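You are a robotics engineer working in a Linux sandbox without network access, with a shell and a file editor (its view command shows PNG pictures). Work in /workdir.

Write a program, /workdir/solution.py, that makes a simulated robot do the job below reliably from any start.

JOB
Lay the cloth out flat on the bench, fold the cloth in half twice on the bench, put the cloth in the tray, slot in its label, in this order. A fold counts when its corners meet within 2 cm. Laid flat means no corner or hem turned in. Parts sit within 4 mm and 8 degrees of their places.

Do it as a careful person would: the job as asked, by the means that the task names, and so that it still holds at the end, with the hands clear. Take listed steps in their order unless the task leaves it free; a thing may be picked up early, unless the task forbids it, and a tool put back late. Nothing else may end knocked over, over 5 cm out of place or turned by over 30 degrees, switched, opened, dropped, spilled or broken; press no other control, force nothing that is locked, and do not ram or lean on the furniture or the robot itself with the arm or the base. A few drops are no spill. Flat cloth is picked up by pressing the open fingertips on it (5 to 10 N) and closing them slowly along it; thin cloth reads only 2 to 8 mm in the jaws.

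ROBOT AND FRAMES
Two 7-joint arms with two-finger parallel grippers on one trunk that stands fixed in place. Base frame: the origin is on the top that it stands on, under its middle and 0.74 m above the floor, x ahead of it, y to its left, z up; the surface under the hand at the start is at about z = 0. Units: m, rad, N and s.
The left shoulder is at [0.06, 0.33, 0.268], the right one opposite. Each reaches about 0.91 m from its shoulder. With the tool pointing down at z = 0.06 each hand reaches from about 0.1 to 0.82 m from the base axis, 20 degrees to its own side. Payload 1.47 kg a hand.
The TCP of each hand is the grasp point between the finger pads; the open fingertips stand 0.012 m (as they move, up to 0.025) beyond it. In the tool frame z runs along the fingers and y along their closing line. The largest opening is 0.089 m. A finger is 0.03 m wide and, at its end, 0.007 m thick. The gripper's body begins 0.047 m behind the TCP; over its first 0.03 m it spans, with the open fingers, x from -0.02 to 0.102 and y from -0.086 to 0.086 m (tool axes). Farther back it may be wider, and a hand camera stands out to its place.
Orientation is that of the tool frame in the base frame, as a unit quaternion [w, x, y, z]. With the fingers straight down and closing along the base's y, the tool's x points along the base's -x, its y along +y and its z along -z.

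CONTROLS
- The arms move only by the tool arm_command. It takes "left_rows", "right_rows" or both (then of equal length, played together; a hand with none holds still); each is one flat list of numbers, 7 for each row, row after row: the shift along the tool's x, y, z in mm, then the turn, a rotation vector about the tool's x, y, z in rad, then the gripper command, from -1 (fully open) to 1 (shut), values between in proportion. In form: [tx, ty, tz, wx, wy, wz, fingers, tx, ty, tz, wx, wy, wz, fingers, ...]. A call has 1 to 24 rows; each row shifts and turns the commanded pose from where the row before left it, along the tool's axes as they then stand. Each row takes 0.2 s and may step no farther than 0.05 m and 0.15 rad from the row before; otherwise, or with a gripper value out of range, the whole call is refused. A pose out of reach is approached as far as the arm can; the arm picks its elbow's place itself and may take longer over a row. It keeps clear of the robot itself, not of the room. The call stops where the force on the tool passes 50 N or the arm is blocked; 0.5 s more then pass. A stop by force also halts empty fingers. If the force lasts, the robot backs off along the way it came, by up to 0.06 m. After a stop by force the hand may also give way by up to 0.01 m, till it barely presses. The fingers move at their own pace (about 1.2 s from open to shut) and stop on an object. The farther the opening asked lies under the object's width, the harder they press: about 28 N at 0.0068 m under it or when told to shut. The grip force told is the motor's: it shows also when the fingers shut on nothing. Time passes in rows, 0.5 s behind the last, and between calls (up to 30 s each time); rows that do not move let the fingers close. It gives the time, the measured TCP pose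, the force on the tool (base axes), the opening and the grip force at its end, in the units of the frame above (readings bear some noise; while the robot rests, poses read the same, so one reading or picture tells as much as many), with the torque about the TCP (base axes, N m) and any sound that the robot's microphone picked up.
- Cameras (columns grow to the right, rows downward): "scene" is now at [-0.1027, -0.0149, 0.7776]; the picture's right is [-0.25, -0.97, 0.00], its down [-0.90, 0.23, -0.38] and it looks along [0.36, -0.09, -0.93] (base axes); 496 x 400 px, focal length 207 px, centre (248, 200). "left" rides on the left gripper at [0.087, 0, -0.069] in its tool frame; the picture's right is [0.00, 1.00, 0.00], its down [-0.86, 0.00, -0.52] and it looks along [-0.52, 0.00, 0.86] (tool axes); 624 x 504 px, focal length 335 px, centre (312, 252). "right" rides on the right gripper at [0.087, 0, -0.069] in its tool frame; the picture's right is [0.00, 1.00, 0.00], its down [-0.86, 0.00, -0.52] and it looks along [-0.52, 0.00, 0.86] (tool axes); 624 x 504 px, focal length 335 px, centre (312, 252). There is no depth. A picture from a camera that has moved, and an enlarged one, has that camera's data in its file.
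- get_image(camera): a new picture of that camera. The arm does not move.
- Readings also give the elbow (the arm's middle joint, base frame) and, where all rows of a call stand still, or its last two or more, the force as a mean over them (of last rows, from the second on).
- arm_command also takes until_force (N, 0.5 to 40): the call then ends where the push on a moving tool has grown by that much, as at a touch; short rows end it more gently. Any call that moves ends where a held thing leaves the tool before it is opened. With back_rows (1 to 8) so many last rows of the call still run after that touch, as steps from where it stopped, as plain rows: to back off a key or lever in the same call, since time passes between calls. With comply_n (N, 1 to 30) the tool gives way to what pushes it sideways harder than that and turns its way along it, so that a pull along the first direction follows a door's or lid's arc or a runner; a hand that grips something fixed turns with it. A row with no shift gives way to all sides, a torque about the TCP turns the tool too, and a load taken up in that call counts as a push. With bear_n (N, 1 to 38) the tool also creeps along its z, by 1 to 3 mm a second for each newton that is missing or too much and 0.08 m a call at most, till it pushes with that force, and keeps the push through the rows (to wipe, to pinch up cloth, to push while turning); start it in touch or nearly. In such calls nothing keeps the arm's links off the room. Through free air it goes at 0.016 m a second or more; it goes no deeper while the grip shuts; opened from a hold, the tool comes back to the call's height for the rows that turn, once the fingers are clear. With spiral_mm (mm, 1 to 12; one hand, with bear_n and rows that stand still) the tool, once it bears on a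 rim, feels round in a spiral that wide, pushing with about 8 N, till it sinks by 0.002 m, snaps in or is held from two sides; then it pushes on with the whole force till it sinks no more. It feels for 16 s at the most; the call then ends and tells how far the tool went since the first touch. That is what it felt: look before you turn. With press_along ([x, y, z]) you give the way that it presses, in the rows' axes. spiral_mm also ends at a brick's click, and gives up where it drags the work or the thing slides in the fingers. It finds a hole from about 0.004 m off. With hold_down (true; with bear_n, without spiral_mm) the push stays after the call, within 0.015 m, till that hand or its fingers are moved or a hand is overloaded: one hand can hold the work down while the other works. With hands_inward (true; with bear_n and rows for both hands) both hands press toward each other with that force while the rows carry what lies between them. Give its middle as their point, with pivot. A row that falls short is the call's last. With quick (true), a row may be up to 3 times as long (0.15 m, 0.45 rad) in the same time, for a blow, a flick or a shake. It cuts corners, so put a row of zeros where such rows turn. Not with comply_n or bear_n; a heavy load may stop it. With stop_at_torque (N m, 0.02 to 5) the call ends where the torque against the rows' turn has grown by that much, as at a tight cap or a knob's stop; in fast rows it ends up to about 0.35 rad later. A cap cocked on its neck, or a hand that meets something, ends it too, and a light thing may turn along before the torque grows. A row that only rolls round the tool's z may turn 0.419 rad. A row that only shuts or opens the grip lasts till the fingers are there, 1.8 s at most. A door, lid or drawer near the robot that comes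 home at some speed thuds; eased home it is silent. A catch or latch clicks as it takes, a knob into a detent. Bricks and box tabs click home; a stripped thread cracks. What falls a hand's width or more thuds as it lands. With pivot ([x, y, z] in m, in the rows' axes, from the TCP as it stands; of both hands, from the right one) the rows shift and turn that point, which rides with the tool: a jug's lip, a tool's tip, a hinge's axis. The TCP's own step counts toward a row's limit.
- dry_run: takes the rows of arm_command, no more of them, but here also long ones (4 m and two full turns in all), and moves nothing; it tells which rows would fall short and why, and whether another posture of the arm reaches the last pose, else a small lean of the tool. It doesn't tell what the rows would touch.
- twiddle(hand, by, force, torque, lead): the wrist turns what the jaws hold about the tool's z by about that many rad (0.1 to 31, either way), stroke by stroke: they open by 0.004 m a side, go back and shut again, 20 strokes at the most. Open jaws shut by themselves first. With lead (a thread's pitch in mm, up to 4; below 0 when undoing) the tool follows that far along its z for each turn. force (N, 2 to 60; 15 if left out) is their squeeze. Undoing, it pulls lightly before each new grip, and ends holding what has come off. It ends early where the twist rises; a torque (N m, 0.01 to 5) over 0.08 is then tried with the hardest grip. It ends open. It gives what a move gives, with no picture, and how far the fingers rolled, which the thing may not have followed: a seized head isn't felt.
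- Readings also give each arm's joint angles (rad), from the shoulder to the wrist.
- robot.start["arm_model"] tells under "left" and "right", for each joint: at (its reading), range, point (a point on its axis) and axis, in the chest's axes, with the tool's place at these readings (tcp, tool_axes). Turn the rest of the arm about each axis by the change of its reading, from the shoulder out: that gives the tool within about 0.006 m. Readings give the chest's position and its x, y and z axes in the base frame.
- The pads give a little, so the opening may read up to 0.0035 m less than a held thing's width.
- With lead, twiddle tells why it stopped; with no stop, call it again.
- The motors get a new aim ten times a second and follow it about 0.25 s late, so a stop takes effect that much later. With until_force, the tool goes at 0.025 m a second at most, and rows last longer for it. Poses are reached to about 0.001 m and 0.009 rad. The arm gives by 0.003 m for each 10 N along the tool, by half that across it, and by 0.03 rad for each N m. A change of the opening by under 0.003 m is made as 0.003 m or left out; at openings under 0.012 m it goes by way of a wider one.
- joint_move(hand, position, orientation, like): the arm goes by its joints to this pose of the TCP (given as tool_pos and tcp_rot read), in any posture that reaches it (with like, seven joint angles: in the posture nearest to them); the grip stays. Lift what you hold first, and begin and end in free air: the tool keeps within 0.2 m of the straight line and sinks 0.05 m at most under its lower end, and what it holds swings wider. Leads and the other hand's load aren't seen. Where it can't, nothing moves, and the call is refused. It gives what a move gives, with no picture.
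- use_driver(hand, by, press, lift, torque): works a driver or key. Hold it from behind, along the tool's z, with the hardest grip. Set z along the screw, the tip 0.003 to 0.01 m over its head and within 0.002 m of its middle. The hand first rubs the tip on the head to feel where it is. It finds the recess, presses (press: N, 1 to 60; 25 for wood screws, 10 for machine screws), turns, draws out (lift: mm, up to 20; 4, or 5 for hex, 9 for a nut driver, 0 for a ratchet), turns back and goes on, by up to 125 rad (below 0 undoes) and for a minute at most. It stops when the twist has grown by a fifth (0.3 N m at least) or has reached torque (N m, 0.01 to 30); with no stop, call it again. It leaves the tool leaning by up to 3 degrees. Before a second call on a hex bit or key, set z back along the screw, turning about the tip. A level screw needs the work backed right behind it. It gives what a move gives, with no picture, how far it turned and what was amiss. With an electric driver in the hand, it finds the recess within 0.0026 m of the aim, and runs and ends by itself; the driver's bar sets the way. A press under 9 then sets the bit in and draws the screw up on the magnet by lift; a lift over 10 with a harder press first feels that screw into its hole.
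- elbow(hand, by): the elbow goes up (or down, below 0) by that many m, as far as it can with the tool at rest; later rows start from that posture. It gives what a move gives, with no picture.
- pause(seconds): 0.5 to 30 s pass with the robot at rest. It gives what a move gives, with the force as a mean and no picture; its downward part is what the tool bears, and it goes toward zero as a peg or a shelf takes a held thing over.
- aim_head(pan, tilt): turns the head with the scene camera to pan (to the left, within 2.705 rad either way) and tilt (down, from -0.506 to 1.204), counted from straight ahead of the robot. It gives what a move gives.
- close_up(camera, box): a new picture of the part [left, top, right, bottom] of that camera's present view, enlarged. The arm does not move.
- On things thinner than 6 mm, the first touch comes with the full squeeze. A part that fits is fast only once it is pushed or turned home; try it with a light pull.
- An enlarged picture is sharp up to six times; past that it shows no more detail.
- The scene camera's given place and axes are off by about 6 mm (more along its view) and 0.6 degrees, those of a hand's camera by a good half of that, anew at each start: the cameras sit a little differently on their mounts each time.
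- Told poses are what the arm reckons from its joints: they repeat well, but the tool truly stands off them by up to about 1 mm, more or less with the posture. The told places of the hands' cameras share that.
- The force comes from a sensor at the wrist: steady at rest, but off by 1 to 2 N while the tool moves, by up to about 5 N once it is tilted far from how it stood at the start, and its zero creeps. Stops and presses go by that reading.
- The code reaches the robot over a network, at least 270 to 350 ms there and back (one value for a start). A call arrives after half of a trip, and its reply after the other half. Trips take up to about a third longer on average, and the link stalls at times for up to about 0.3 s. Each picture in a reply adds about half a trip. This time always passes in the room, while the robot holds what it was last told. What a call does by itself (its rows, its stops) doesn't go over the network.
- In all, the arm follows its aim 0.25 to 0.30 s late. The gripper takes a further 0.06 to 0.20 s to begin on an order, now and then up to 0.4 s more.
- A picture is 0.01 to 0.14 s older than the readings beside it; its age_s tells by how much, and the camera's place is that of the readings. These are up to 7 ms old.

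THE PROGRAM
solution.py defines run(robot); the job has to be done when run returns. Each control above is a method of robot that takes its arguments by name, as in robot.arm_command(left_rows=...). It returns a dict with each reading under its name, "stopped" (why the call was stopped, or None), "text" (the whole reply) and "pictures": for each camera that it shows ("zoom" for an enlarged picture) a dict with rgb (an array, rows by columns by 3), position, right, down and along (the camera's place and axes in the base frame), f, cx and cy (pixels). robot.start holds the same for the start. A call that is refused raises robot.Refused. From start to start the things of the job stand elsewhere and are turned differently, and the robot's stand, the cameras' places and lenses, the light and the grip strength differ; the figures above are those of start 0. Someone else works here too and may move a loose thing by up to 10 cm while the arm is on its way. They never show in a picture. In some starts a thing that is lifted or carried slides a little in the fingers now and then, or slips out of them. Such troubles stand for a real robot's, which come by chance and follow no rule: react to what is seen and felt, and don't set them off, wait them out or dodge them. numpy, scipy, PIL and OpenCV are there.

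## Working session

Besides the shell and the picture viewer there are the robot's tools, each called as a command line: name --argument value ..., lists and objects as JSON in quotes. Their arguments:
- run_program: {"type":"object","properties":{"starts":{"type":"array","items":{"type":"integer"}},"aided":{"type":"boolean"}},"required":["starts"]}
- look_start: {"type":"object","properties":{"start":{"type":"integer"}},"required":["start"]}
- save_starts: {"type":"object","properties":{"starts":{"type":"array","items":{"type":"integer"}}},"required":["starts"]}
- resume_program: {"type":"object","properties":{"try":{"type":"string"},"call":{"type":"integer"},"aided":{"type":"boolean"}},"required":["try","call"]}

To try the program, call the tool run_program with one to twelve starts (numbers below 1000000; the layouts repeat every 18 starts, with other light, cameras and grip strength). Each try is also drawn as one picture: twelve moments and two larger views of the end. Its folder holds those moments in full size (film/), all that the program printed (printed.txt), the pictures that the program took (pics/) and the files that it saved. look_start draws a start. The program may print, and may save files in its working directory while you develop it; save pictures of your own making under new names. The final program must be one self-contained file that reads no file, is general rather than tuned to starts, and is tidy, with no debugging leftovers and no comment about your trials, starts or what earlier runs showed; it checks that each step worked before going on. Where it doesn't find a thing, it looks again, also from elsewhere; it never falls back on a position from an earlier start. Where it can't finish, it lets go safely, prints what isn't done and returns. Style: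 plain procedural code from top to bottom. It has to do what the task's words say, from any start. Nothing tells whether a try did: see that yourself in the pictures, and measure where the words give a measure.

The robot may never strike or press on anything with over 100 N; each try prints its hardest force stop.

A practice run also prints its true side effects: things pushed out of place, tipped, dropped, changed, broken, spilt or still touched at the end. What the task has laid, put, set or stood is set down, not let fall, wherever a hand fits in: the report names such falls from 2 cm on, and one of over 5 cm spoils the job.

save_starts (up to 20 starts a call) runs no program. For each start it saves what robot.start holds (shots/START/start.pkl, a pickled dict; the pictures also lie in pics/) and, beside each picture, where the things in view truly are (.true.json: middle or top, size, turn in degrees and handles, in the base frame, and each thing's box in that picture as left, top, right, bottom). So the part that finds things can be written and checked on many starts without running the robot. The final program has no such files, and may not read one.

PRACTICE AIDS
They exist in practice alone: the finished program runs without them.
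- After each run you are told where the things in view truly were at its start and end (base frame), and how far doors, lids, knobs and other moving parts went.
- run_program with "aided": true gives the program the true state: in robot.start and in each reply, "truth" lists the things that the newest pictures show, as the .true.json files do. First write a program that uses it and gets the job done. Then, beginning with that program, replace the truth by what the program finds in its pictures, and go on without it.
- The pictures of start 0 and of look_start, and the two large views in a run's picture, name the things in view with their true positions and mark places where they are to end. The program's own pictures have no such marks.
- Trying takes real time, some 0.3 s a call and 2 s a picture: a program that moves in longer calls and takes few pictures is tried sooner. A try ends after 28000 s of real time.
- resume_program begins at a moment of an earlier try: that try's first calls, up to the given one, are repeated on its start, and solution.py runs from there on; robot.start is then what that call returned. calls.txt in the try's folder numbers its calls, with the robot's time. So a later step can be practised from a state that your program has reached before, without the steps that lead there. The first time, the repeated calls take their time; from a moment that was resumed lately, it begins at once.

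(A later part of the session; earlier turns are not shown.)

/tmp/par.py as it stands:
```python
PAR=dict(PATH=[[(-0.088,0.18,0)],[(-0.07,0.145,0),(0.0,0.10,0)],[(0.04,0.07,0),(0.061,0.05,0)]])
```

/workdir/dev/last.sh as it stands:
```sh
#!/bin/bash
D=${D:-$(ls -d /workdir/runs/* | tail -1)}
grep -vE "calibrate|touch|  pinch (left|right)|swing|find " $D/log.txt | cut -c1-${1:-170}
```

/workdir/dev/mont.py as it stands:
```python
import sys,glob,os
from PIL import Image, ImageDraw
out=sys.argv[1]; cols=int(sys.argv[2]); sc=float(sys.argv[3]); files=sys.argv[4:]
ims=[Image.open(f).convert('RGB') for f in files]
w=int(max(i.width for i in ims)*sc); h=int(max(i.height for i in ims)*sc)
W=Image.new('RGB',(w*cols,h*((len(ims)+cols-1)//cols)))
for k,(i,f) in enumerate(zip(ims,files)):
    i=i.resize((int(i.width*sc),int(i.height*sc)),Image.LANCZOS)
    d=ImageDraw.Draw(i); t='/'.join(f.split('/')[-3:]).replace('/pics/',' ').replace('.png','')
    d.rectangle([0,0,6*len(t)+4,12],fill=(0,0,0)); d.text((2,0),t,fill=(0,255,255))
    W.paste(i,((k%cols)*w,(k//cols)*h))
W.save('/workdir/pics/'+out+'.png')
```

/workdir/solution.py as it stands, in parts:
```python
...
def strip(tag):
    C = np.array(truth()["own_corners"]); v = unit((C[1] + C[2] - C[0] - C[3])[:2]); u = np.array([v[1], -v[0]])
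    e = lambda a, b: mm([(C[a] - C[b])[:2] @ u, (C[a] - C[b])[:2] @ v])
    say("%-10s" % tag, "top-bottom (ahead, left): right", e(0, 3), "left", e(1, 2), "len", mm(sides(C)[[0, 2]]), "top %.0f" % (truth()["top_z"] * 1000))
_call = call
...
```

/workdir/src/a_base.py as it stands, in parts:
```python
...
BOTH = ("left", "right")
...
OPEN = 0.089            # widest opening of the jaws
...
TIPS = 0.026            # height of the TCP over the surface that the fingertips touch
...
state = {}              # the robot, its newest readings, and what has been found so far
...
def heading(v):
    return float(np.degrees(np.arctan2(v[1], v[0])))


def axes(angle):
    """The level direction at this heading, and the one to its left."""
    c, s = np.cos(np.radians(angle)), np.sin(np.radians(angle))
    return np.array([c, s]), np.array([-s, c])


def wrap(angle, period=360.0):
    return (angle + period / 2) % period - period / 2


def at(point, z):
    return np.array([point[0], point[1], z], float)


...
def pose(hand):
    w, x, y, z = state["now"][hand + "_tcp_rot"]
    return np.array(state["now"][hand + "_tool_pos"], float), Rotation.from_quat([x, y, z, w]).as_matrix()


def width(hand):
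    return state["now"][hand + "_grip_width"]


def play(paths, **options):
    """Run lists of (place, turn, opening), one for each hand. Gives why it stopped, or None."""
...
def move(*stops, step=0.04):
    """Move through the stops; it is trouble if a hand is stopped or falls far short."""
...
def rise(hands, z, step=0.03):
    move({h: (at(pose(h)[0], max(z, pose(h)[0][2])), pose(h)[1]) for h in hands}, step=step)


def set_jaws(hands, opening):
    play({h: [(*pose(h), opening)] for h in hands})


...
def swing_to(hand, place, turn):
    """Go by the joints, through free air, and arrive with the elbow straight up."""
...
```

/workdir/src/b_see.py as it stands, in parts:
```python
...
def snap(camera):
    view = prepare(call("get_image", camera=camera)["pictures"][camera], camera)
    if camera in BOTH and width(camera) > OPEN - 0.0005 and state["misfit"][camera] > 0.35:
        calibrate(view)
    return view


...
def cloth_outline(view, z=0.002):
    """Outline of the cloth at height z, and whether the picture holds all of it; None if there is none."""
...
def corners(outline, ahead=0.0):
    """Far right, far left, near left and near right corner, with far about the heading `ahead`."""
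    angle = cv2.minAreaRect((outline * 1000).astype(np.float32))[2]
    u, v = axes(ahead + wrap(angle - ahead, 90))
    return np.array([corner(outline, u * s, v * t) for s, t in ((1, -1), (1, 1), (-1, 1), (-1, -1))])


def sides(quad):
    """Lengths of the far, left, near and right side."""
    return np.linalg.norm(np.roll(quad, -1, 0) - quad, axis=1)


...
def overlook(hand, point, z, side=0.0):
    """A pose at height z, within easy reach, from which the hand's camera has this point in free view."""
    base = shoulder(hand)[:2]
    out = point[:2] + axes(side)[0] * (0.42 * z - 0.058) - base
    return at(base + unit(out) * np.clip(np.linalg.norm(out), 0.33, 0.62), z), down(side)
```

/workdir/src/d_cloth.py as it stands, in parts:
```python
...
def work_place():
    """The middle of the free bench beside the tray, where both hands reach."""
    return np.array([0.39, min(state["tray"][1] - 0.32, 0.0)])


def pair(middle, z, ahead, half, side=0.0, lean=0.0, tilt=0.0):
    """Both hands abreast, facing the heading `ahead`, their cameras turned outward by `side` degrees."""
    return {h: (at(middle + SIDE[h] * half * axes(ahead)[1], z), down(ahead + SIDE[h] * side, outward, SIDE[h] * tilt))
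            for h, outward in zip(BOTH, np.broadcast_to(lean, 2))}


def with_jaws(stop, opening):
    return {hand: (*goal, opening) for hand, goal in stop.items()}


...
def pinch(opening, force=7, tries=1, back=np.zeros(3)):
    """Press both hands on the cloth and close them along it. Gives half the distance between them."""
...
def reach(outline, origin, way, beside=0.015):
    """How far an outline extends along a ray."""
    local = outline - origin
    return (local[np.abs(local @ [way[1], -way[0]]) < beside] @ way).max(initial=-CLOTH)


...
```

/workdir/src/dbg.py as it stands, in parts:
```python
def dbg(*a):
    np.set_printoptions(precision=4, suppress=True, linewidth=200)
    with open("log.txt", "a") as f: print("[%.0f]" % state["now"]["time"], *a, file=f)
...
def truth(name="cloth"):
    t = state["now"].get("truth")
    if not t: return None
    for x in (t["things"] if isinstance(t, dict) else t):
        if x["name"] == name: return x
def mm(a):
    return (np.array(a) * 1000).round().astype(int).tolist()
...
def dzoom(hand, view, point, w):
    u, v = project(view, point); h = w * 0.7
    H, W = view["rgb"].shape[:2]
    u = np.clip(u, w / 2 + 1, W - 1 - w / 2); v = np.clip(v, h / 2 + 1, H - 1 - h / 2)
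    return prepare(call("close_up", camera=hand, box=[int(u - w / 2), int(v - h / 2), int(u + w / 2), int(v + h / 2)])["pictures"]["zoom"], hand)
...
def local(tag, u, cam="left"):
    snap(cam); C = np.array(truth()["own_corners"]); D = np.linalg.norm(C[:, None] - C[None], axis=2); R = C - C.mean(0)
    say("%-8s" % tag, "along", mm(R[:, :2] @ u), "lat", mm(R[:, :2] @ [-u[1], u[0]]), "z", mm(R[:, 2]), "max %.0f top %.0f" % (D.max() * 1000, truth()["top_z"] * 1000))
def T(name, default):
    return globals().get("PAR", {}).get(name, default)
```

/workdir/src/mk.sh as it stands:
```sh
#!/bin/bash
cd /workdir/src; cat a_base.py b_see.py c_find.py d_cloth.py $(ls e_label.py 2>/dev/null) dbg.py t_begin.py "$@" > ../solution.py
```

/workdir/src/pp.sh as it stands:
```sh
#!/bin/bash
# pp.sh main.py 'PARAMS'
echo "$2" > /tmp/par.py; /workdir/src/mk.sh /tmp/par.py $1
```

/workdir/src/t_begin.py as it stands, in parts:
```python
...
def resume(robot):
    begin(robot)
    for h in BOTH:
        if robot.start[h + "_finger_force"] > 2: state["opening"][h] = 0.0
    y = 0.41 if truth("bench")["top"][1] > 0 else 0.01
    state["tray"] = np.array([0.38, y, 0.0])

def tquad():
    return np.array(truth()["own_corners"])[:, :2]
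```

View /workdir/pics/m.png

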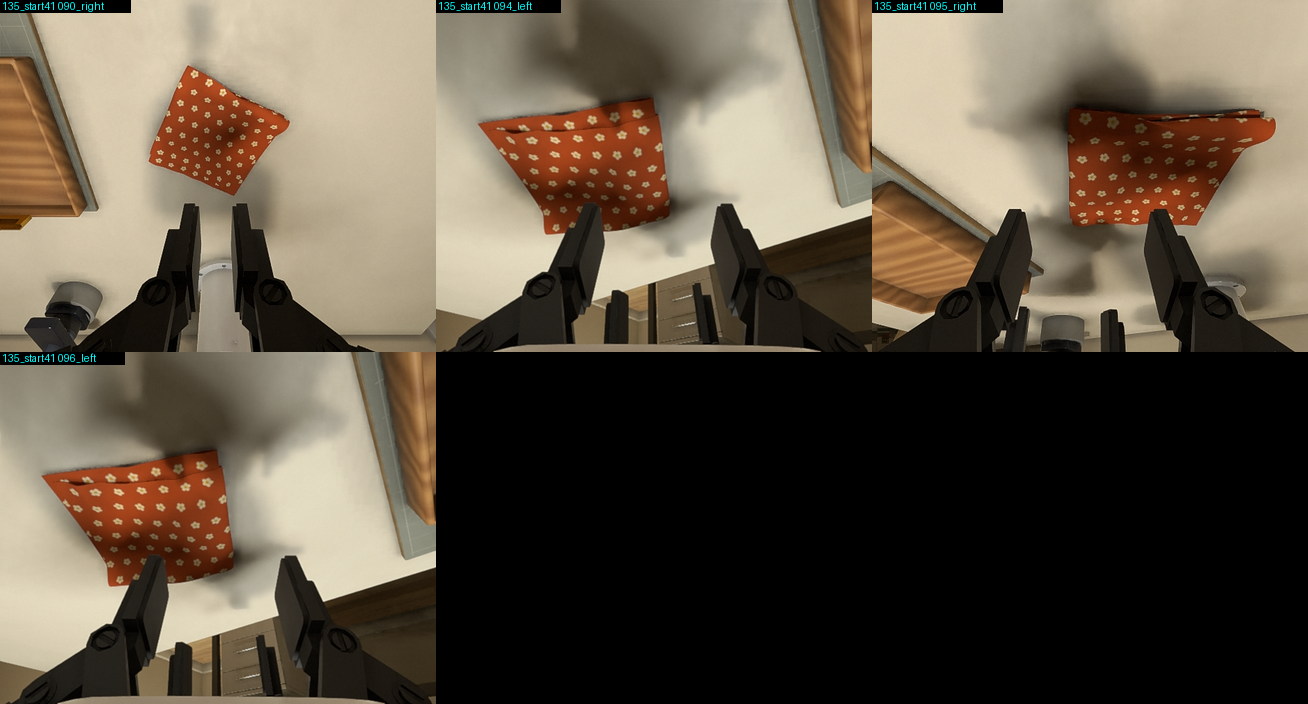

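```bash
cd /workdir/src; cat t_l.py t_f.py t_u.py | cut -c1-220 | head -70; sed -n 1,60p ../dev/kin.py
```

```text
def local(tag, u):
    snap("left"); C = np.array(truth()["own_corners"]); D = np.linalg.norm(C[:, None] - C[None], axis=2); R = C - C.mean(0)
    say("%-8s" % tag, "along", mm(R[:, :2] @ u), "lat", mm(R[:, :2] @ [-u[1], u[0]]), "z", mm(R[:, 2]), "max %.0f top %.0f" % (D.max() * 1000, truth()["top_z"] * 1000))

def run(robot):
    resume(robot)
    P = dict(TOP=(0.39, -0.44), H=80, TILT=70, LEANS=(8, 14), Z=0.04, LAST=35); P.update(PAR)
    L, H, T = P["LEANS"], P["H"], P["TILT"]; top = np.array(P["TOP"]); u, v = axes(H)
    half = np.linalg.norm((pose("left")[0] - pose("right")[0])[:2]) / 2
    middle = (pose("left")[0] + pose("right")[0])[:2] / 2; ahead = heading(pose("left")[0] - pose("right")[0]) - 90
    move(*[pair(middle + (top - middle) * s * s, 0.19 - 0.03 * s, ahead + (H - ahead) * s, half, 90, L, T * s) for s in (0.1, 0.4, 0.7, 1)], step=0.015)
    local("rolled", u); dpull("rolled"); dhand("rolled")
    move(*[pair(top + forth * u, z, H, half, 90, L, tilt) for forth, z, tilt in ((0.02, 0.13, T), (0.07, 0.105, T), (0.11, 0.085, T))], step=0.012)
    local("landed", u); dpull("landed")
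    move(*[pair(top + forth * u, z, H, half, 90, L, tilt) for forth, z, tilt in ((0.15, 0.06, 50), (0.18, P["Z"], P["LAST"]))], step=0.012)
    local("laid", u); dpull("laid")
    play({h: [(*pose(h), 0.016)] * 3 for h in BOTH})
    move({h: (pose(h)[0] + at(u * 0.025, 0.02), pose(h)[1]) for h in BOTH}, {h: (pose(h)[0] + at(u * 0.025, 0.06), pose(h)[1]) for h in BOTH}, step=0.012)
    local("fold 2", u); snap("right")

def run(robot):
    resume(robot)
    outline = see_cloth(work_place())
    outline, ahead = first_fold(outline)
    outline = turn_strip(outline, ahead)
    second_fold(outline)

def legs(hands=("left",)):
    l, r = pose("left")[0], pose("right")[0]
    v = unit((l - r)[:2]); u = np.array([v[1], -v[0]]); out = []
    for h in hands:
        outline = cloth_outline(snap(h), 0.003)[0]
        far, near = (corner(outline, s * u, SIDE[h] * v) - pose(h)[0][:2] for s in (1, -1))
        out.append("z%d: %d %d" % (mm(l[2]), mm(far @ u + near @ u), mm((far - near) @ v)))
    C = tquad() - l[:2]
    return out[0] + " (%s %s)" % (mm([(C[0] + C[1]) @ u, (C[3] + C[2]) @ u]), mm([(C[0] - C[1]) @ v, (C[3] - C[2]) @ v]))

def run(robot):
    resume(robot)
    park_left(); snap("left")
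    for k, (SL, SR) in enumerate(T("AIMS", [(0, 0)])):
        outline = see_cloth(work_place() + [0.02, 0.06], 0.28)
        strip("strip")
        quad = corners(outline)
        ahead = heading(quad[1] - quad[2])
        u, v = axes(ahead)
        left, right = approach(quad.mean(0), ahead, 0.055)
        far, near = corner(left, u, v), corner(left, -u, v)
        ahead = heading(far - near)
        u, v = axes(ahead)
        origin = (far + near) / 2
        C = tquad(); mid = (C[0] + C[1]) / 2; cr = (corner(right, u, -v) + corner(right, -u, -v)) / 2
        ends = reach(left, origin, v) - T("INL", 0.022), T("INR", 0.016) - reach(right, origin, -v)
        pl, pr = origin + ends[0] * v + SL * u / 1000, origin + ends[1] * v + SR * u / 1000
        middle, half, leans, ahead = (pl + pr) / 2, np.linalg.norm(pl - pr) / 2, (4, 11), heading(pl - pr) - 90
        move(with_jaws(pair(middle, 0.07, ahead, half, 90, leans), 0.056), pair(middle, 0.042, ahead, half, 90, leans), step=0.02)
        half = pinch(0.056, 12, 4) - 0.001
        ws = [[mm(width(h)) for h in BOTH]]
        for _ in range(2):
            jam = [h for h in BOTH if width(h) > 0.006]
            if jam:
                play({h: [(*pose(h), 0.022 * (h in jam))] * 4 + [(*pose(h), 0.0)] * 6 for h in BOTH}, bear_n=12)
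                ws.append([mm(width(h)) for h in BOTH])
        txt = []
        txt.append(legs())
        for z in T("ZS", ()):
            move(pair(middle, z, ahead, half, 90, leans), step=0.015)
            txt.append(legs())
        say("S", SL, SR, "aim", mm((origin - mid) @ u), "cr", mm((cr - origin) @ u), "w", ws, *txt)
import pickle, sys, numpy as np
exec(open('/workdir/src/a_base.py').read()); exec(open('/workdir/src/d_cloth.py').read())
class R: pass
def load(n):
    r = R(); r.start = pickle.load(open('/workdir/shots/%d/start.pkl' % n, 'rb')); state['robot'] = r
def follow(hand, place, turn, q):
    start = state["robot"].start; arm = start["arm_model"][hand]
    def miss(angles):
        spin, shift = np.eye(3), np.array(start["chest position"], float)
        for axis, point, change in zip(arm["axis"], np.array(arm["point"]), angles - arm["at"]):
            joint = Rotation.from_rotvec(unit(axis) * change).as_matrix()
            spin, shift = spin @ joint, shift + spin @ (point - joint @ point)
        error = Rotation.from_matrix(np.array(arm["tool_axes"]) @ spin.T @ turn).as_rotvec()
        return np.r_[spin @ arm["tcp"] + shift - place, 0.1 * error, 0.005 * angles[2]]
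    fit = least_squares(miss, q); return fit.x, np.abs(fit.fun[:6]).max()
def walk(stops, n=6):
    for h in stops[0]:
        q = posture(h, *stops[0][h])[0]; Q = [q]; worst = 0
        for a, b in zip(stops, stops[1:]):
            rv = Rotation.from_matrix(a[h][1].T @ b[h][1]).as_rotvec()
            for s in np.arange(1, n + 1) / n:
                q, m = follow(h, a[h][0] + (b[h][0] - a[h][0]) * s, a[h][1] @ Rotation.from_rotvec(rv * s).as_matrix(), q); Q.append(q); worst = max(worst, m)
        Q = np.array(Q); print("   %-5s" % h, "miss %.4f" % worst, " ".join("q%d[%.2f,%.2f]" % (i + 1, Q[:, i].min(), Q[:, i].max()) for i in (1, 3, 4, 5, 6)))
if __name__ == "__main__":
    load(0); L = (8, 14); half = 0.055
    for y0 in (-0.31, 0.0):
      for H, end in ((30, (0.45, 0.0)), (45, (0.44, 0.03)), (60, (0.42, 0.05)), (75, (0.41, 0.05))):
        middle = np.array([0.41, y0 + 0.06]); u = axes(H)[0]; top = np.array(end) + [0, y0] - 0.18 * u; T = 70
        st = [pair(middle, 0.03, 0, half, 90, L), pair(middle, 0.19, 0, half, 90, L)]
        st += [pair(middle + (top - middle) * s, 0.19 - 0.03 * s, H * s, half, 90, L, T * min(1, 1.5 * s)) for s in (0.33, 0.67, 1)]
        st += [pair(top + f * u, z, H, half, 90, L, t) for f, z, t in ((0.11, 0.085, T), (0.18, 0.045, 40), (0.205, 0.1, 40))]
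        print(y0, H, top.round(3)); walk(st)
```

```bash
cd /workdir; for p in "41 131" "44 129" "45 136" "42 201" "40 210"; do set -- $p; echo == $1; awk -v t=$2 '$2>t-2.5 && $2<t+2' runs/115_start$1/calls.txt; done; for p in "41 97" "44 98" "45 102" "42 101" "40 97"; do set -- $p; echo == $1; awk -v t=$2 '$2>t-2 && $2<t+2' runs/115_start$1/calls.txt; done
cd src; cat > t_c6.py <<'EOF'

def run(robot):
    resume(robot)
    LH, LL = T("LH", 0), T("LL", (6, 11))
    half = np.linalg.norm((pose("left")[0] - pose("right")[0])[:2]) / 2
    middle = (pose("left")[0] + pose("right")[0])[:2] / 2; ahead = heading(pose("left")[0] - pose("right")[0]) - 90
    u = axes(LH)[0]; end = np.array([T("LX", 0.45), min(state["tray"][1] - 0.25, 0.0)])
    local("hang", u)
    for group in T("LAND", None):
        move(*[pair(end + (f + TIPS * np.sin(np.radians(t))) * u, z, LH, half, 90, LL, t) for f, z, t in group], step=T("STEP", 0.012))
    f, z, t = group[-1]
    play({h: [(*pose(h), T("LO", 0.016))] * 3 for h in BOTH})
    move(*[pair(end + (0.025 + TIPS * np.sin(np.radians(t))) * u, z, LH, half, 90, LL, t) for z in (0.063, 0.10)], step=0.015)
    local("fold 2", u)
    if T("ONLY", 0): return
    W0, F, DEPTH, tilt, leans = T("W0", 0.04), T("F", 12), T("DEPTH", 0.028), T("T0", 2), T("LEANS", (6, 8))
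    move(with_jaws(pair(end - 0.03 * u, 0.125, LH, 0.055, 90, 12), OPEN))
    left, right = cloth_outline(snap("left"), 0.005)[0], cloth_outline(snap("right"), 0.007)[0]
    quad = corners(left, LH)
    ahead = heading(quad[1] - quad[2]); u, v = axes(ahead)
    origin = (quad[0] + quad[1]) / 2 - 0.04 * u
    ends = reach(left, origin, v) - T("INL", 0.02), T("INR", 0.02) - reach(right, origin, -v)
    spots = [origin + end * v for end in ends]
    spots = [s + (reach(o, s, u) + W0 / 2 - DEPTH) * u for s, o in zip(spots, (left, right))]
    middle, half, ahead = np.mean(spots, 0), np.linalg.norm(spots[0] - spots[1]) / 2, heading(spots[0] - spots[1]) - 90
    dbg("half", mm(half), "ahead", ahead)
    u = axes(ahead)[0]
    move(with_jaws(pair(middle, 0.08, ahead, half, 90, leans, tilt), W0), pair(middle, 0.052, ahead, half, 90, leans, tilt), step=0.02)
    half = pinch(W0, F, 4, -at(u, 0)) - 0.001
    local("scoop %d %d" % (mm(width("left")), mm(width("right"))), u); snap("right")
    move(pair(middle, 0.05, ahead, half, 90, leans, tilt), pair(middle - 0.03 * u, 0.205, ahead, half, 90, leans, tilt), step=0.015)
    local("hang", u)
    tray, facing = state["tray"][:2], wrap(state["tray"][2], 90)
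    u, v = axes(facing)
    move(pair(tray - 0.05 * u, 0.205, facing, half, 90, leans, tilt), step=0.02)
    for group in T("PATH", None):
        move(*[pair(tray + (f + TIPS * np.sin(np.radians(t))) * u, z, facing, half, 90, leans, t) for f, z, t in group], step=T("STEP", 0.012))
        local("%d" % mm(group[-1][0]), u)
    set_jaws(BOTH, T("WO", 0.026))
    rise(BOTH, 0.14, 0.012)
    swing_to("right", *overlook("right", work_place(), 0.25))
    swing_to("left", *overlook("left", tray, 0.25)); set_jaws(["left"], OPEN)
    local("end", u)
EOF
./pp.sh t_c6.py 'PAR=dict(LAND=[[(-0.17,0.175,30),(-0.15,0.135,30),(-0.065,0.09,30),(-0.025,0.06,30),(0,0.04,30)]], PATH=[[(-0.088,0.18,0)],[(-0.07,0.145,0),(0.0,0.10,0)],[(0.04,0.07,0),(0.061,0.05,0)]])'
```

```text
== 41
59 130.8 s arm_command
60 131.1 s get_image
== 44
57 128.8 s arm_command
58 129.1 s get_image
== 45
58 135.6 s arm_command
59 136.1 s get_image
== 42
90 201.3 s arm_command
91 201.6 s get_image
== 40
91 210.3 s arm_command
92 210.6 s get_image
== 41
44 96.9 s arm_command
45 97.3 s get_image
== 44
44 97.6 s arm_command
45 97.9 s get_image
== 45
44 102.0 s arm_command
45 102.4 s get_image
== 42
44 101.3 s arm_command
45 101.6 s get_image
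== 40
44 96.6 s arm_command
45 96.9 s get_image
```

resume_program --try "115_start41" --call 59 --aided true

```text
start 41: the program crashed; ended at 142 s after 5 calls; force stops 0; side effects: cover cotton is still touched; picture: runs/136_start41/film.png
truly, at the start (base frame, m): cloth middle [0.219, -0.745, 0.006], its own corners [[0.356, -0.848, 0.003], [0.357, -0.639, 0.005], [0.068, -0.665, 0.001], [0.081, -0.803, 0.001]], 60% lying open; bench top [0.225, -0.22, 0.0], turned 90.0 degrees; tray top [0.38, 0.01, 0.014], turned 90.0 degrees; label card middle [0.55, -0.03, 0.035], turned 90.0 degrees; tray middle [0.38, 0.01, 0.037], turned 90.0 degrees; fabric project board middle [0.42, 0.01, 0.012], turned 90.0 degrees
truly, at the end (base frame, m): cloth middle [0.401, -0.241, 0.007], its own corners [[0.338, -0.167, 0.001], [0.333, -0.172, 0.005], [0.328, -0.166, 0.001], [0.336, -0.174, 0.001]], 25% lying open; bench top [0.225, -0.22, 0.0], turned 90.0 degrees; tray top [0.38, 0.01, 0.014], turned 90.0 degrees; label card middle [0.55, -0.03, 0.035], turned 90.0 degrees; fabric project board middle [0.42, 0.01, 0.012], turned 90.0 degrees; tray middle [0.38, 0.01, 0.037], turned 90.0 degrees
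hang     along [7, -4, -3, -1] lat [2, -4, 4, -3] z [2, 1, -5, 1] max 13 top 178
Traceback (most recent call last):
  File "solution.py", line 799, in run
    move(*[pair(end + (0.025 + TIPS * np.sin(np.radians(t))) * u, z, LH, half, 90, LL, t) for z in (0.063, 0.10)], step=0.015)
    ~~~~^^^^^^^^^^^^^^^^^^^^^^^^^^^^^^^^^^^^^^^^^^^^^^^^^^^^^^^^^^^^^^^^^^^^^^^^^^^^^^^^^^^^^^^^^^^^^^^^^^^^^^^^^^^^^^^^^^^^^^
  File "solution.py", line 126, in move
    raise Trouble("the %s hand did not get there (%s)" % (hand, stopped or "out of reach"))
<run_path>.Trouble: the left hand did not get there (out of reach)
```

```bash
cd /workdir; dev/last.sh; cd src; ./pp.sh t_c6.py 'PAR=dict(LX=0.41, LAND=[[(-0.17,0.175,30),(-0.15,0.135,30),(-0.065,0.09,30),(-0.025,0.06,30),(0,0.04,30)]], PATH=[[(-0.088,0.18,0)],[(-0.07,0.145,0),(0.0,0.10,0)],[(0.04,0.07,0),(0.061,0.05,0)]])'
```

```text
[131] hang     along [7, -4, -3, -1] lat [2, -4, 4, -3] z [2, 1, -5, 1] max 13 top 178
[142] short left [ 0.488  -0.1842  0.1   ] [-0.0245  0.0001 -0.0588]
```

resume_program --try "115_start41" --call 59 --aided true

```text
start 41: the program ran to its end; ended at 192 s after 33 calls; force stops 0; side effects: none; picture: runs/137_start41/film.png
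truly, at the start (base frame, m): cloth middle [0.219, -0.745, 0.006], its own corners [[0.356, -0.848, 0.003], [0.357, -0.639, 0.005], [0.068, -0.665, 0.001], [0.081, -0.803, 0.001]], 60% lying open; bench top [0.225, -0.22, 0.0], turned 90.0 degrees; tray top [0.38, 0.01, 0.014], turned 90.0 degrees; label card middle [0.55, -0.03, 0.035], turned 90.0 degrees; tray middle [0.38, 0.01, 0.037], turned 90.0 degrees; fabric project board middle [0.42, 0.01, 0.012], turned 90.0 degrees
truly, at the end (base frame, m): cloth middle [0.387, 0.005, 0.018], its own corners [[0.319, 0.08, 0.015], [0.325, 0.077, 0.019], [0.313, 0.08, 0.015], [0.317, 0.075, 0.015]], 26% lying open; bench top [0.225, -0.22, 0.0], turned 90.0 degrees; tray top [0.38, 0.01, 0.014], turned 90.0 degrees; label card middle [0.55, -0.03, 0.035], turned 90.0 degrees; tray middle [0.38, 0.01, 0.037], turned 90.0 degrees; fabric project board middle [0.42, 0.01, 0.012], turned 90.0 degrees
hang     along [7, -4, -3, -1] lat [2, -4, 4, -3] z [2, 1, -5, 1] max 13 top 178
fold 2   along [6, -1, -6, 2] lat [3, -3, 3, -5] z [-1, 3, -1, -1] max 12 top 22
scoop 6 4 along [6, -1, -7, 1] lat [6, -6, 3, -3] z [-1, 3, -1, -1] max 14 top 23
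hang     along [1, -3, 0, 2] lat [2, -3, 2, -1] z [-5, 12, -6, -2] max 19 top 187
-88      along [5, -6, 0, 0] lat [2, -4, 3, -1] z [-6, 13, -6, -2] max 23 top 171
0        along [10, -5, -6, 1] lat [1, -1, 4, -3] z [-1, 2, -1, -1] max 16 top 91
61       along [1, 7, -6, -2] lat [2, -1, 1, -3] z [-1, 3, -1, -1] max 13 top 41
end      along [1, 7, -6, -2] lat [2, -1, 2, -3] z [-1, 3, -1, -1] max 13 top 36
```

```bash
cd /workdir/src; ./pp.sh t_c6.py 'PAR=dict(LX=0.405, LAND=[[(-0.17,0.175,40),(-0.15,0.135,40),(-0.065,0.09,40),(-0.025,0.06,35),(0,0.04,30)]], PATH=[[(-0.078,0.18,0),(-0.06,0.145,0),(0.005,0.10,0)],[(0.04,0.07,0)],[(0.058,0.05,0)]])'
```

```text
(no output)
```

resume_program --try "115_start45" --call 58 --aided true

```text
start 45: the program ran to its end; ended at 201 s after 34 calls; force stops 0; side effects: none; picture: runs/138_start45/film.png
truly, at the start (base frame, m): cloth middle [0.208, -0.737, 0.006], its own corners [[0.337, -0.85, 0.003], [0.354, -0.642, 0.005], [0.063, -0.646, 0.001], [0.066, -0.785, 0.001]], 60% lying open; bench top [0.225, -0.22, 0.0], turned 90.0 degrees; tray top [0.38, 0.01, 0.014], turned 90.0 degrees; label card middle [0.55, -0.03, 0.035], turned 90.0 degrees; tray middle [0.38, 0.01, 0.037], turned 90.0 degrees; fabric project board middle [0.42, 0.01, 0.012], turned 90.0 degrees
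truly, at the end (base frame, m): cloth middle [0.386, -0.001, 0.019], its own corners [[0.311, 0.064, 0.015], [0.316, 0.061, 0.018], [0.299, 0.058, 0.017], [0.307, 0.056, 0.015]], 26% lying open; bench top [0.225, -0.22, 0.0], turned 90.0 degrees; tray top [0.38, 0.01, 0.014], turned 90.0 degrees; label card middle [0.55, -0.03, 0.035], turned 90.0 degrees; tray middle [0.38, 0.01, 0.037], turned 90.0 degrees; fabric project board middle [0.42, 0.01, 0.012], turned 90.0 degrees
hang     along [7, -4, -4, 1] lat [6, -10, 2, 1] z [3, 2, -4, 1] max 19 top 179
fold 2   along [4, -2, -5, 3] lat [7, -8, 0, 1] z [-1, 2, 1, -1] max 16 top 25
scoop 4 4 along [3, 0, -3, 1] lat [6, -6, 1, -1] z [-1, 2, 1, -1] max 13 top 21
hang     along [6, -3, -8, 5] lat [3, -2, -2, 1] z [-8, 15, -5, -3] max 25 top 191
5        along [9, -3, -10, 3] lat [3, 0, 0, -3] z [0, 1, 0, 0] max 19 top 91
40       along [8, 1, -12, 2] lat [6, -2, -2, -2] z [-1, 2, -1, -1] max 21 top 63
58       along [3, 8, -9, -2] lat [4, 1, -1, -3] z [-1, 2, 1, -1] max 16 top 53
end      along [3, 8, -9, -1] lat [4, 1, -2, -4] z [-1, 2, 1, -1] max 17 top 43
```

resume_program --try "115_start44" --call 57 --aided true

```text
start 44: the program ran to its end; ended at 192 s after 34 calls; force stops 0; side effects: none; picture: runs/139_start44/film.png
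truly, at the start (base frame, m): cloth middle [0.24, -0.714, 0.006], its own corners [[0.379, -0.815, 0.003], [0.378, -0.607, 0.005], [0.088, -0.636, 0.001], [0.103, -0.774, 0.001]], 59% lying open; bench top [0.225, -0.22, 0.0], turned 90.0 degrees; tray top [0.38, 0.01, 0.014], turned 90.0 degrees; label card middle [0.55, -0.03, 0.035], turned 90.0 degrees
truly, at the end (base frame, m): cloth middle [0.379, -0.01, 0.025], its own corners [[0.347, 0.073, 0.015], [0.319, 0.059, 0.015], [0.319, -0.045, 0.015], [0.333, -0.02, 0.015]], 24% lying open; bench top [0.225, -0.22, 0.0], turned 90.0 degrees; tray top [0.38, 0.01, 0.014], turned 90.0 degrees; label card middle [0.55, -0.03, 0.035], turned 90.0 degrees; tray middle [0.38, 0.01, 0.037], turned 90.0 degrees; fabric project board middle [0.42, 0.01, 0.012], turned 90.0 degrees
hang     along [8, -10, -3, 4] lat [9, -12, -2, 6] z [3, 0, -5, 1] max 28 top 178
fold 2   along [7, -3, -6, 3] lat [11, -11, -4, 6] z [-1, 2, 1, -1] max 24 top 32
scoop 10 8 along [7, -3, -7, 3] lat [10, -11, -4, 5] z [-1, 2, 1, -1] max 23 top 25
hang     along [0, -18, 7, 11] lat [24, 15, -31, -9] z [8, 26, -25, -9] max 73 top 193
5        along [23, -39, 5, 12] lat [57, 50, -69, -39] z [0, 0, 0, -1] max 127 top 95
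40       along [18, -25, -1, 9] lat [59, 42, -65, -36] z [0, 0, 0, 0] max 125 top 66
58       along [17, -8, -11, 3] lat [57, 40, -61, -36] z [0, 0, 0, 0] max 121 top 47
end      along [18, -10, -10, 4] lat [56, 42, -62, -37] z [0, 0, 0, 0] max 121 top 44
```

resume_program --try "115_start42" --call 90 --aided true

```text
start 42: the program ran to its end; ended at 263 s after 34 calls; force stops 0; side effects: none; picture: runs/140_start42/film.png
truly, at the start (base frame, m): cloth middle [0.229, -0.733, 0.006], its own corners [[0.345, -0.859, 0.003], [0.385, -0.655, 0.005], [0.096, -0.626, 0.001], [0.083, -0.764, 0.001]], 60% lying open; bench top [0.225, -0.22, 0.0], turned 90.0 degrees; tray top [0.38, 0.01, 0.014], turned 90.0 degrees; label card middle [0.55, -0.03, 0.035], turned 90.0 degrees; tray middle [0.38, 0.01, 0.037], turned 90.0 degrees; fabric project board middle [0.42, 0.01, 0.012], turned 90.0 degrees
truly, at the end (base frame, m): cloth middle [0.386, 0.009, 0.021], its own corners [[0.327, 0.092, 0.015], [0.315, 0.064, 0.017], [0.314, 0.079, 0.017], [0.324, 0.088, 0.015]], 26% lying open; bench top [0.225, -0.22, 0.0], turned 90.0 degrees; tray top [0.38, 0.01, 0.014], turned 90.0 degrees; label card middle [0.55, -0.03, 0.035], turned 90.0 degrees; tray middle [0.38, 0.01, 0.037], turned 90.0 degrees; fabric project board middle [0.42, 0.01, 0.012], turned 90.0 degrees
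hang     along [4, -3, -3, 1] lat [-1, -6, 3, 5] z [2, 1, -4, 2] max 12 top 178
fold 2   along [5, -3, -4, 1] lat [5, -11, 3, 4] z [-1, 2, 1, -1] max 18 top 25
scoop 3 4 along [5, -1, -4, 1] lat [5, -11, 3, 4] z [-1, 2, 1, -1] max 17 top 26
hang     along [11, -7, -7, 3] lat [10, -17, -5, 12] z [0, 0, -4, 3] max 32 top 194
5        along [18, -21, -10, 13] lat [11, -18, 1, 8] z [-1, -1, 2, -1] max 49 top 99
40       along [13, -13, -9, 10] lat [13, -19, -3, 9] z [0, 0, 0, 0] max 41 top 67
58       along [7, -5, -6, 3] lat [11, -17, -2, 7] z [-1, 2, 1, -1] max 31 top 49
end      along [7, -5, -6, 4] lat [11, -17, -2, 7] z [-1, 1, 1, -1] max 31 top 38
```

resume_program --try "115_start40" --call 91 --aided true

```text
start 40: the program ran to its end; ended at 268 s after 32 calls; force stops 0; side effects: none; picture: runs/141_start40/film.png
truly, at the start (base frame, m): cloth middle [0.213, -0.71, 0.006], its own corners [[0.334, -0.832, 0.003], [0.365, -0.625, 0.005], [0.075, -0.61, 0.001], [0.068, -0.747, 0.001]], 59% lying open; bench top [0.225, -0.22, 0.0], turned 90.0 degrees; tray top [0.38, 0.01, 0.014], turned 90.0 degrees; label card middle [0.55, -0.03, 0.035], turned 90.0 degrees; fabric project board middle [0.42, 0.01, 0.012], turned 90.0 degrees; tray middle [0.38, 0.01, 0.037], turned 90.0 degrees
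truly, at the end (base frame, m): cloth middle [0.382, 0.005, 0.018], its own corners [[0.313, 0.076, 0.015], [0.322, 0.069, 0.018], [0.311, 0.082, 0.018], [0.305, 0.074, 0.015]], 26% lying open; bench top [0.225, -0.22, 0.0], turned 90.0 degrees; tray top [0.38, 0.01, 0.014], turned 90.0 degrees; label card middle [0.55, -0.03, 0.035], turned 90.0 degrees; tray middle [0.38, 0.01, 0.037], turned 90.0 degrees; fabric project board middle [0.42, 0.01, 0.012], turned 90.0 degrees
hang     along [6, -4, -6, 4] lat [1, -9, 5, 3] z [3, 4, -4, -1] max 16 top 179
fold 2   along [6, 2, -6, -1] lat [3, -9, 3, 2] z [-1, 2, 1, -1] max 14 top 23
scoop 3 3 along [5, 3, -6, -2] lat [4, -9, 4, 2] z [-1, 2, 1, -1] max 16 top 21
hang     along [3, 1, -6, 2] lat [-4, -6, 8, 1] z [-8, 15, 3, -9] max 25 top 188
5        along [8, -5, -1, -3] lat [-2, -6, 10, -1] z [-1, 0, 1, -1] max 17 top 90
40       along [4, 6, -5, -6] lat [-1, -6, 8, -2] z [-2, 1, 1, -2] max 18 top 61
58       along [-1, 10, -2, -8] lat [1, -6, 7, -1] z [-2, 1, 1, -2] max 18 top 42
end      along [0, 9, -2, -8] lat [1, -6, 7, -1] z [-2, 1, 1, -2] max 18 top 40
```

```bash
cd /workdir; for d in runs/0[5-9]* runs/1[0-2]*; do if grep -q "far corners" $d/log.txt 2>/dev/null; then echo "$(basename $d) $(grep -h '^PAR' $d/solution.py 2>/dev/null | cut -c1-60) | $(grep -hE 'top-bottom' $d/log.txt | head -2 | sed 's/top-bottom (ahead, left)://; s/len.*top/top/' | tr '\n' ' ')"; fi; done | tail -40; ls runs/115_start41
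```

```text
056_start1  | [74] over        right [11, 12] left [-5, -23] top 22 [80] fold 1      right [10, -8] left [-3, -1] top 14 
056_start11  | [76] over        right [5, 18] left [-4, -20] top 22 [82] fold 1      right [7, -3] left [-1, -2] top 14 
056_start21  | [71] over        right [4, 17] left [-2, -21] top 22 [78] fold 1      right [12, -4] left [-1, -2] top 13 
056_start22  | [76] over        right [7, 20] left [-3, -20] top 22 [83] fold 1      right [8, -6] left [-2, -1] top 13 
056_start3  | [67] over        right [5, 21] left [5, -21] top 22 [74] fold 1      right [8, -3] left [4, -2] top 15 
056_start7  | [78] over        right [6, 19] left [-5, -23] top 22 [84] fold 1      right [11, -5] left [-3, -3] top 14 
077_start1  | [95] turned      right [8, -7] left [-4, -2] top 13 
077_start11  | [102] turned      right [10, 25] left [-3, -5] top 19 
077_start21  | [97] turned      right [7, -7] left [-1, -4] top 13 
077_start22  | [98] turned      right [13, -3] left [-4, -2] top 13 
077_start3  | [106] turned      right [6, -4] left [-3, -3] top 13 
077_start7  | [100] turned      right [7, -9] left [-3, -5] top 13 
096_start22  | [77] fold 1      right [6, -8] left [-5, -4] top 13 [98] turned      right [6, -9] left [-4, -4] top 13 
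096_start3  | [84] fold 1      right [2, -4] left [-3, -6] top 13 [108] turned      right [3, -5] left [-3, -6] top 13 
100_start22 PAR=dict() | [77] fold 1      right [6, -2] left [-14, -1] top 14 [98] turned      right [5, -2] left [-15, -2] top 14 
101_start3 PAR=dict() | [85] fold 1      right [3, 2] left [-13, -1] top 14 [108] turned      right [3, 2] left [-13, -1] top 14 
115_start40  | [97] turned      right [2, 3] left [-9, -13] top 14 
115_start41  | [97] turned      right [6, -9] left [-6, -2] top 14 
115_start42  | [101] turned      right [4, -4] left [-9, -5] top 14 
115_start44  | [98] turned      right [5, -7] left [-6, -2] top 14 
115_start45  | [102] turned      right [9, -3] left [-6, -4] top 14 
calls.txt
film
film.png
log.txt
pics
printed.txt
solution.py
```

```bash
cd /workdir; grep -h "TRUE" runs/0[2-5]*/log.txt 2>/dev/null | grep -E "open (0.9[5-9]|1.0)" | python3 -c "
import sys,re,numpy as np
for l in list(sys.stdin)[-14:]:
    C=np.array(eval(re.search(r'(\[\[.*?\]\])',l).group(1)))
    print(l.split('TRUE')[1][:26], 'diag', np.linalg.norm(C[0]-C[2]).round(), np.linalg.norm(C[1]-C[3]).round(), 'sides', np.linalg.norm(np.roll(C,-1,0)-C,axis=1).round())
"; grep -E "seen|far corners|lifted|over" runs/115_start4[15]/log.txt | cut -c1-190 | head -30
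```

```text
runs/115_start41/log.txt:[12] seen [[358, -847], [357, -640], [71, -666], [84, -807]] [206, 287, 141, 277] 0.0482
runs/115_start41/log.txt:[32] seen [[526, -467], [540, -189], [247, -175], [251, -452]] [279, 294, 278, 275] 0.0791
runs/115_start41/log.txt:[37] far corners [527, -468] [542, -187]
runs/115_start41/log.txt:[57]    lifted apart 231.0 pull 3.2 3.5 w 2.1 2.1 z 312 316
runs/115_start41/log.txt:[62] far corners [439, -459] [361, -189]
runs/115_start41/log.txt:[64] far corners [441, -458] [372, -185]
runs/115_start41/log.txt:[67] far corners [440, -458] [375, -183]
runs/115_start41/log.txt:[70]    over apart 233.5 pull 5.8 6.0 w 2.3 2.3 z 35 37
runs/115_start41/log.txt:[81] seen [[447, -465], [380, -181], [233, -209], [305, -505]] [292, 149, 305, 148] 0.0416
runs/115_start41/log.txt:[97] seen [[556, -326], [557, -181], [265, -177], [254, -324]] [145, 292, 148, 302] 0.0412
runs/115_start41/log.txt:[153] seen [[411, -421], [481, -282], [348, -212], [284, -345]] [156, 150, 148, 148] 0.0206
runs/115_start45/log.txt:[12] seen [[332, -844], [347, -642], [64, -647], [66, -786]] [202, 282, 139, 272] 0.0465
runs/115_start45/log.txt:[33] seen [[513, -461], [534, -187], [243, -167], [244, -441]] [275, 291, 274, 270] 0.0766
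runs/115_start45/log.txt:[39] far corners [516, -463] [542, -186]
runs/115_start45/log.txt:[60]    lifted apart 230.2 pull 2.9 2.7 w 2.0 2.0 z 315 317
runs/115_start45/log.txt:[65] far corners [436, -449] [362, -182]
runs/115_start45/log.txt:[68] far corners [435, -449] [365, -180]
runs/115_start45/log.txt:[71] far corners [436, -448] [369, -176]
runs/115_start45/log.txt:[74]    over apart 231.6 pull 4.6 5.0 w 2.0 2.0 z 36 36
runs/115_start45/log.txt:[85] seen [[448, -450], [374, -168], [229, -201], [306, -494]] [292, 149, 303, 149] 0.0410
runs/115_start45/log.txt:[102] seen [[558, -323], [558, -177], [269, -173], [258, -319]] [147, 288, 147, 300] 0.0405
runs/115_start45/log.txt:[159] seen [[486, -376], [513, -233], [370, -192], [341, -337]] [145, 149, 148, 150] 0.0203
```

```bash
cd /workdir; for s in 41 45 44 42 40; do echo $s $(grep -n get_image runs/115_start$s/calls.txt | head -4 | tr '\n' ' '); done; cd src; cat > t_q.py <<'EOF'

def run(robot):
    resume(robot)
    print(truth())
    C = tquad(); print(mm(sides(C)), mm([np.linalg.norm(C[0] - C[2]), np.linalg.norm(C[1] - C[3])]))
    v = snap("right"); dzoom("right", v, at(C.mean(0), 0), 400)
EOF
./mk.sh t_q.py
```

```text
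41 2:2 4.8 s get_image 5:5 12.0 s get_image 12:12 32.0 s get_image 15:15 37.5 s get_image
45 2:2 5.3 s get_image 5:5 12.4 s get_image 12:12 33.1 s get_image 15:15 39.5 s get_image
44 2:2 3.9 s get_image 5:5 11.0 s get_image 12:12 30.8 s get_image 15:15 36.6 s get_image
42 2:2 4.9 s get_image 5:5 12.1 s get_image 12:12 31.4 s get_image 15:15 37.1 s get_image
40 2:2 4.9 s get_image 5:5 10.7 s get_image 12:12 32.6 s get_image 15:15 38.1 s get_image
```

resume_program --try "096_start22" --call 12 --aided true

```text
start 22: the program ran to its end; ended at 33 s after 2 calls; force stops 0; side effects: none; picture: runs/142_start22/film.png
truly, at the start (base frame, m): cloth middle [0.213, -0.71, 0.006], its own corners [[0.334, -0.832, 0.003], [0.365, -0.625, 0.005], [0.075, -0.61, 0.001], [0.068, -0.747, 0.001]], 59% lying open; bench top [0.225, -0.22, 0.0], turned 90.0 degrees; tray top [0.38, 0.01, 0.014], turned 90.0 degrees; label card middle [0.55, -0.03, 0.035], turned 90.0 degrees; tray middle [0.38, 0.01, 0.037], turned 90.0 degrees; fabric project board middle [0.42, 0.01, 0.012], turned 90.0 degrees
truly, at the end (base frame, m): cloth middle [0.385, -0.32, 0.001], its own corners [[0.525, -0.465, 0.003], [0.54, -0.187, 0.005], [0.241, -0.171, 0.001], [0.249, -0.45, 0.001]], 95% lying open; bench top [0.225, -0.22, 0.0], turned 90.0 degrees; tray top [0.38, 0.01, 0.014], turned 90.0 degrees; label card middle [0.55, -0.03, 0.035], turned 90.0 degrees; fabric project board middle [0.42, 0.01, 0.012], turned 90.0 degrees; tray middle [0.38, 0.01, 0.037], turned 90.0 degrees
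{'name': 'cloth', 'centre': [0.385, -0.32, 0.001], 'corners': [[0.54, -0.187, 0.005], [0.241, -0.171, 0.001], [0.249, -0.45, 0.001], [0.525, -0.465, 0.003]], 'top_z': 0.008, 'own_corners': [[0.525, -0.465, 0.003], [0.54, -0.187, 0.005], [0.241, -0.171, 0.001], [0.249, -0.45, 0.001]], 'lies_open': 0.95}
[278, 299, 279, 276] [409, 392]
```

```bash
cd /workdir; python3 dev/mont.py m 1 1.5 $(ls runs/142_start22/pics/*.png | tail -1)
```

```text
(no output)
```

View /workdir/pics/m.png

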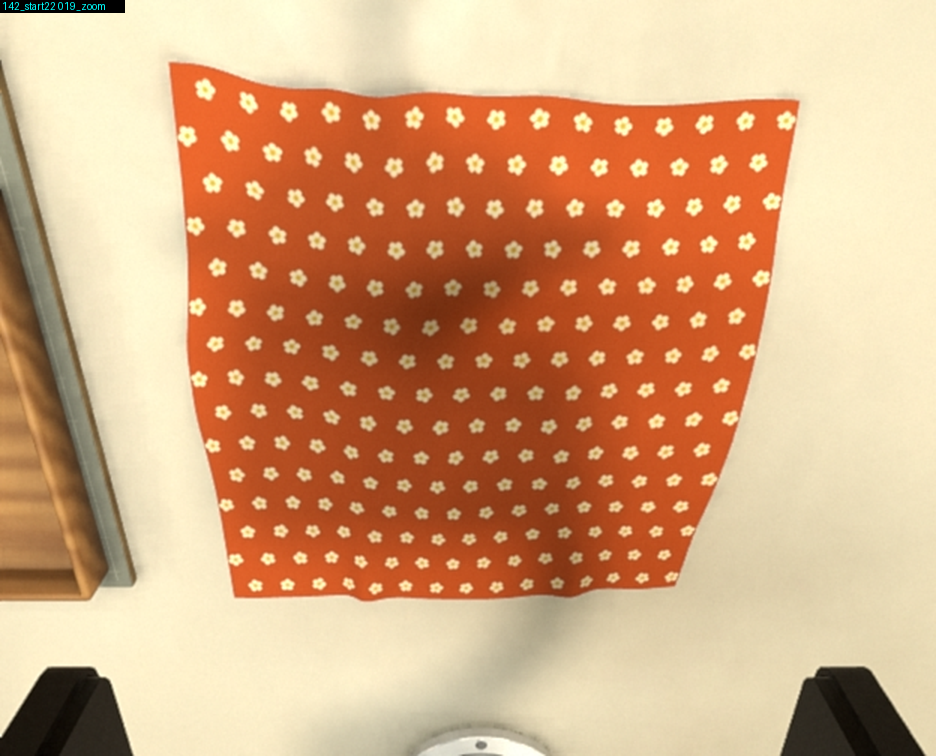

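```bash
cd /workdir; ls runs/138_start45/pics/*.png | tail -14 | xargs -n1 basename | tr '\n' ' '; python3 - <<'EOF'
from PIL import Image
import glob
ims=[]
for r in ("138_start45","139_start44","140_start42"):
    f=sorted(glob.glob("/workdir/runs/%s/pics/*.png"%r))
    # fold2-left, left,right looks, scoop left, scoop right, hang left
    k=[i for i,x in enumerate(f) if x.endswith("right.png")][-1]
    for x in (f[k-3],f[k-1],f[k],f[k+1]):
        ims.append(Image.open(x).convert("RGB").crop((100,0,560,400)))
W=Image.new("RGB",(460*4,400*3))
for i,m in enumerate(ims): W.paste(m,(460*(i%4),400*(i//4)))
W.resize((1564,1020)).save("/workdir/pics/m.png")
EOF
```

```text
080_left.png 086_left.png 089_left.png 090_right.png 101_left.png 102_right.png 104_left.png 108_left.png 110_left.png 112_left.png 120_left.png 
```

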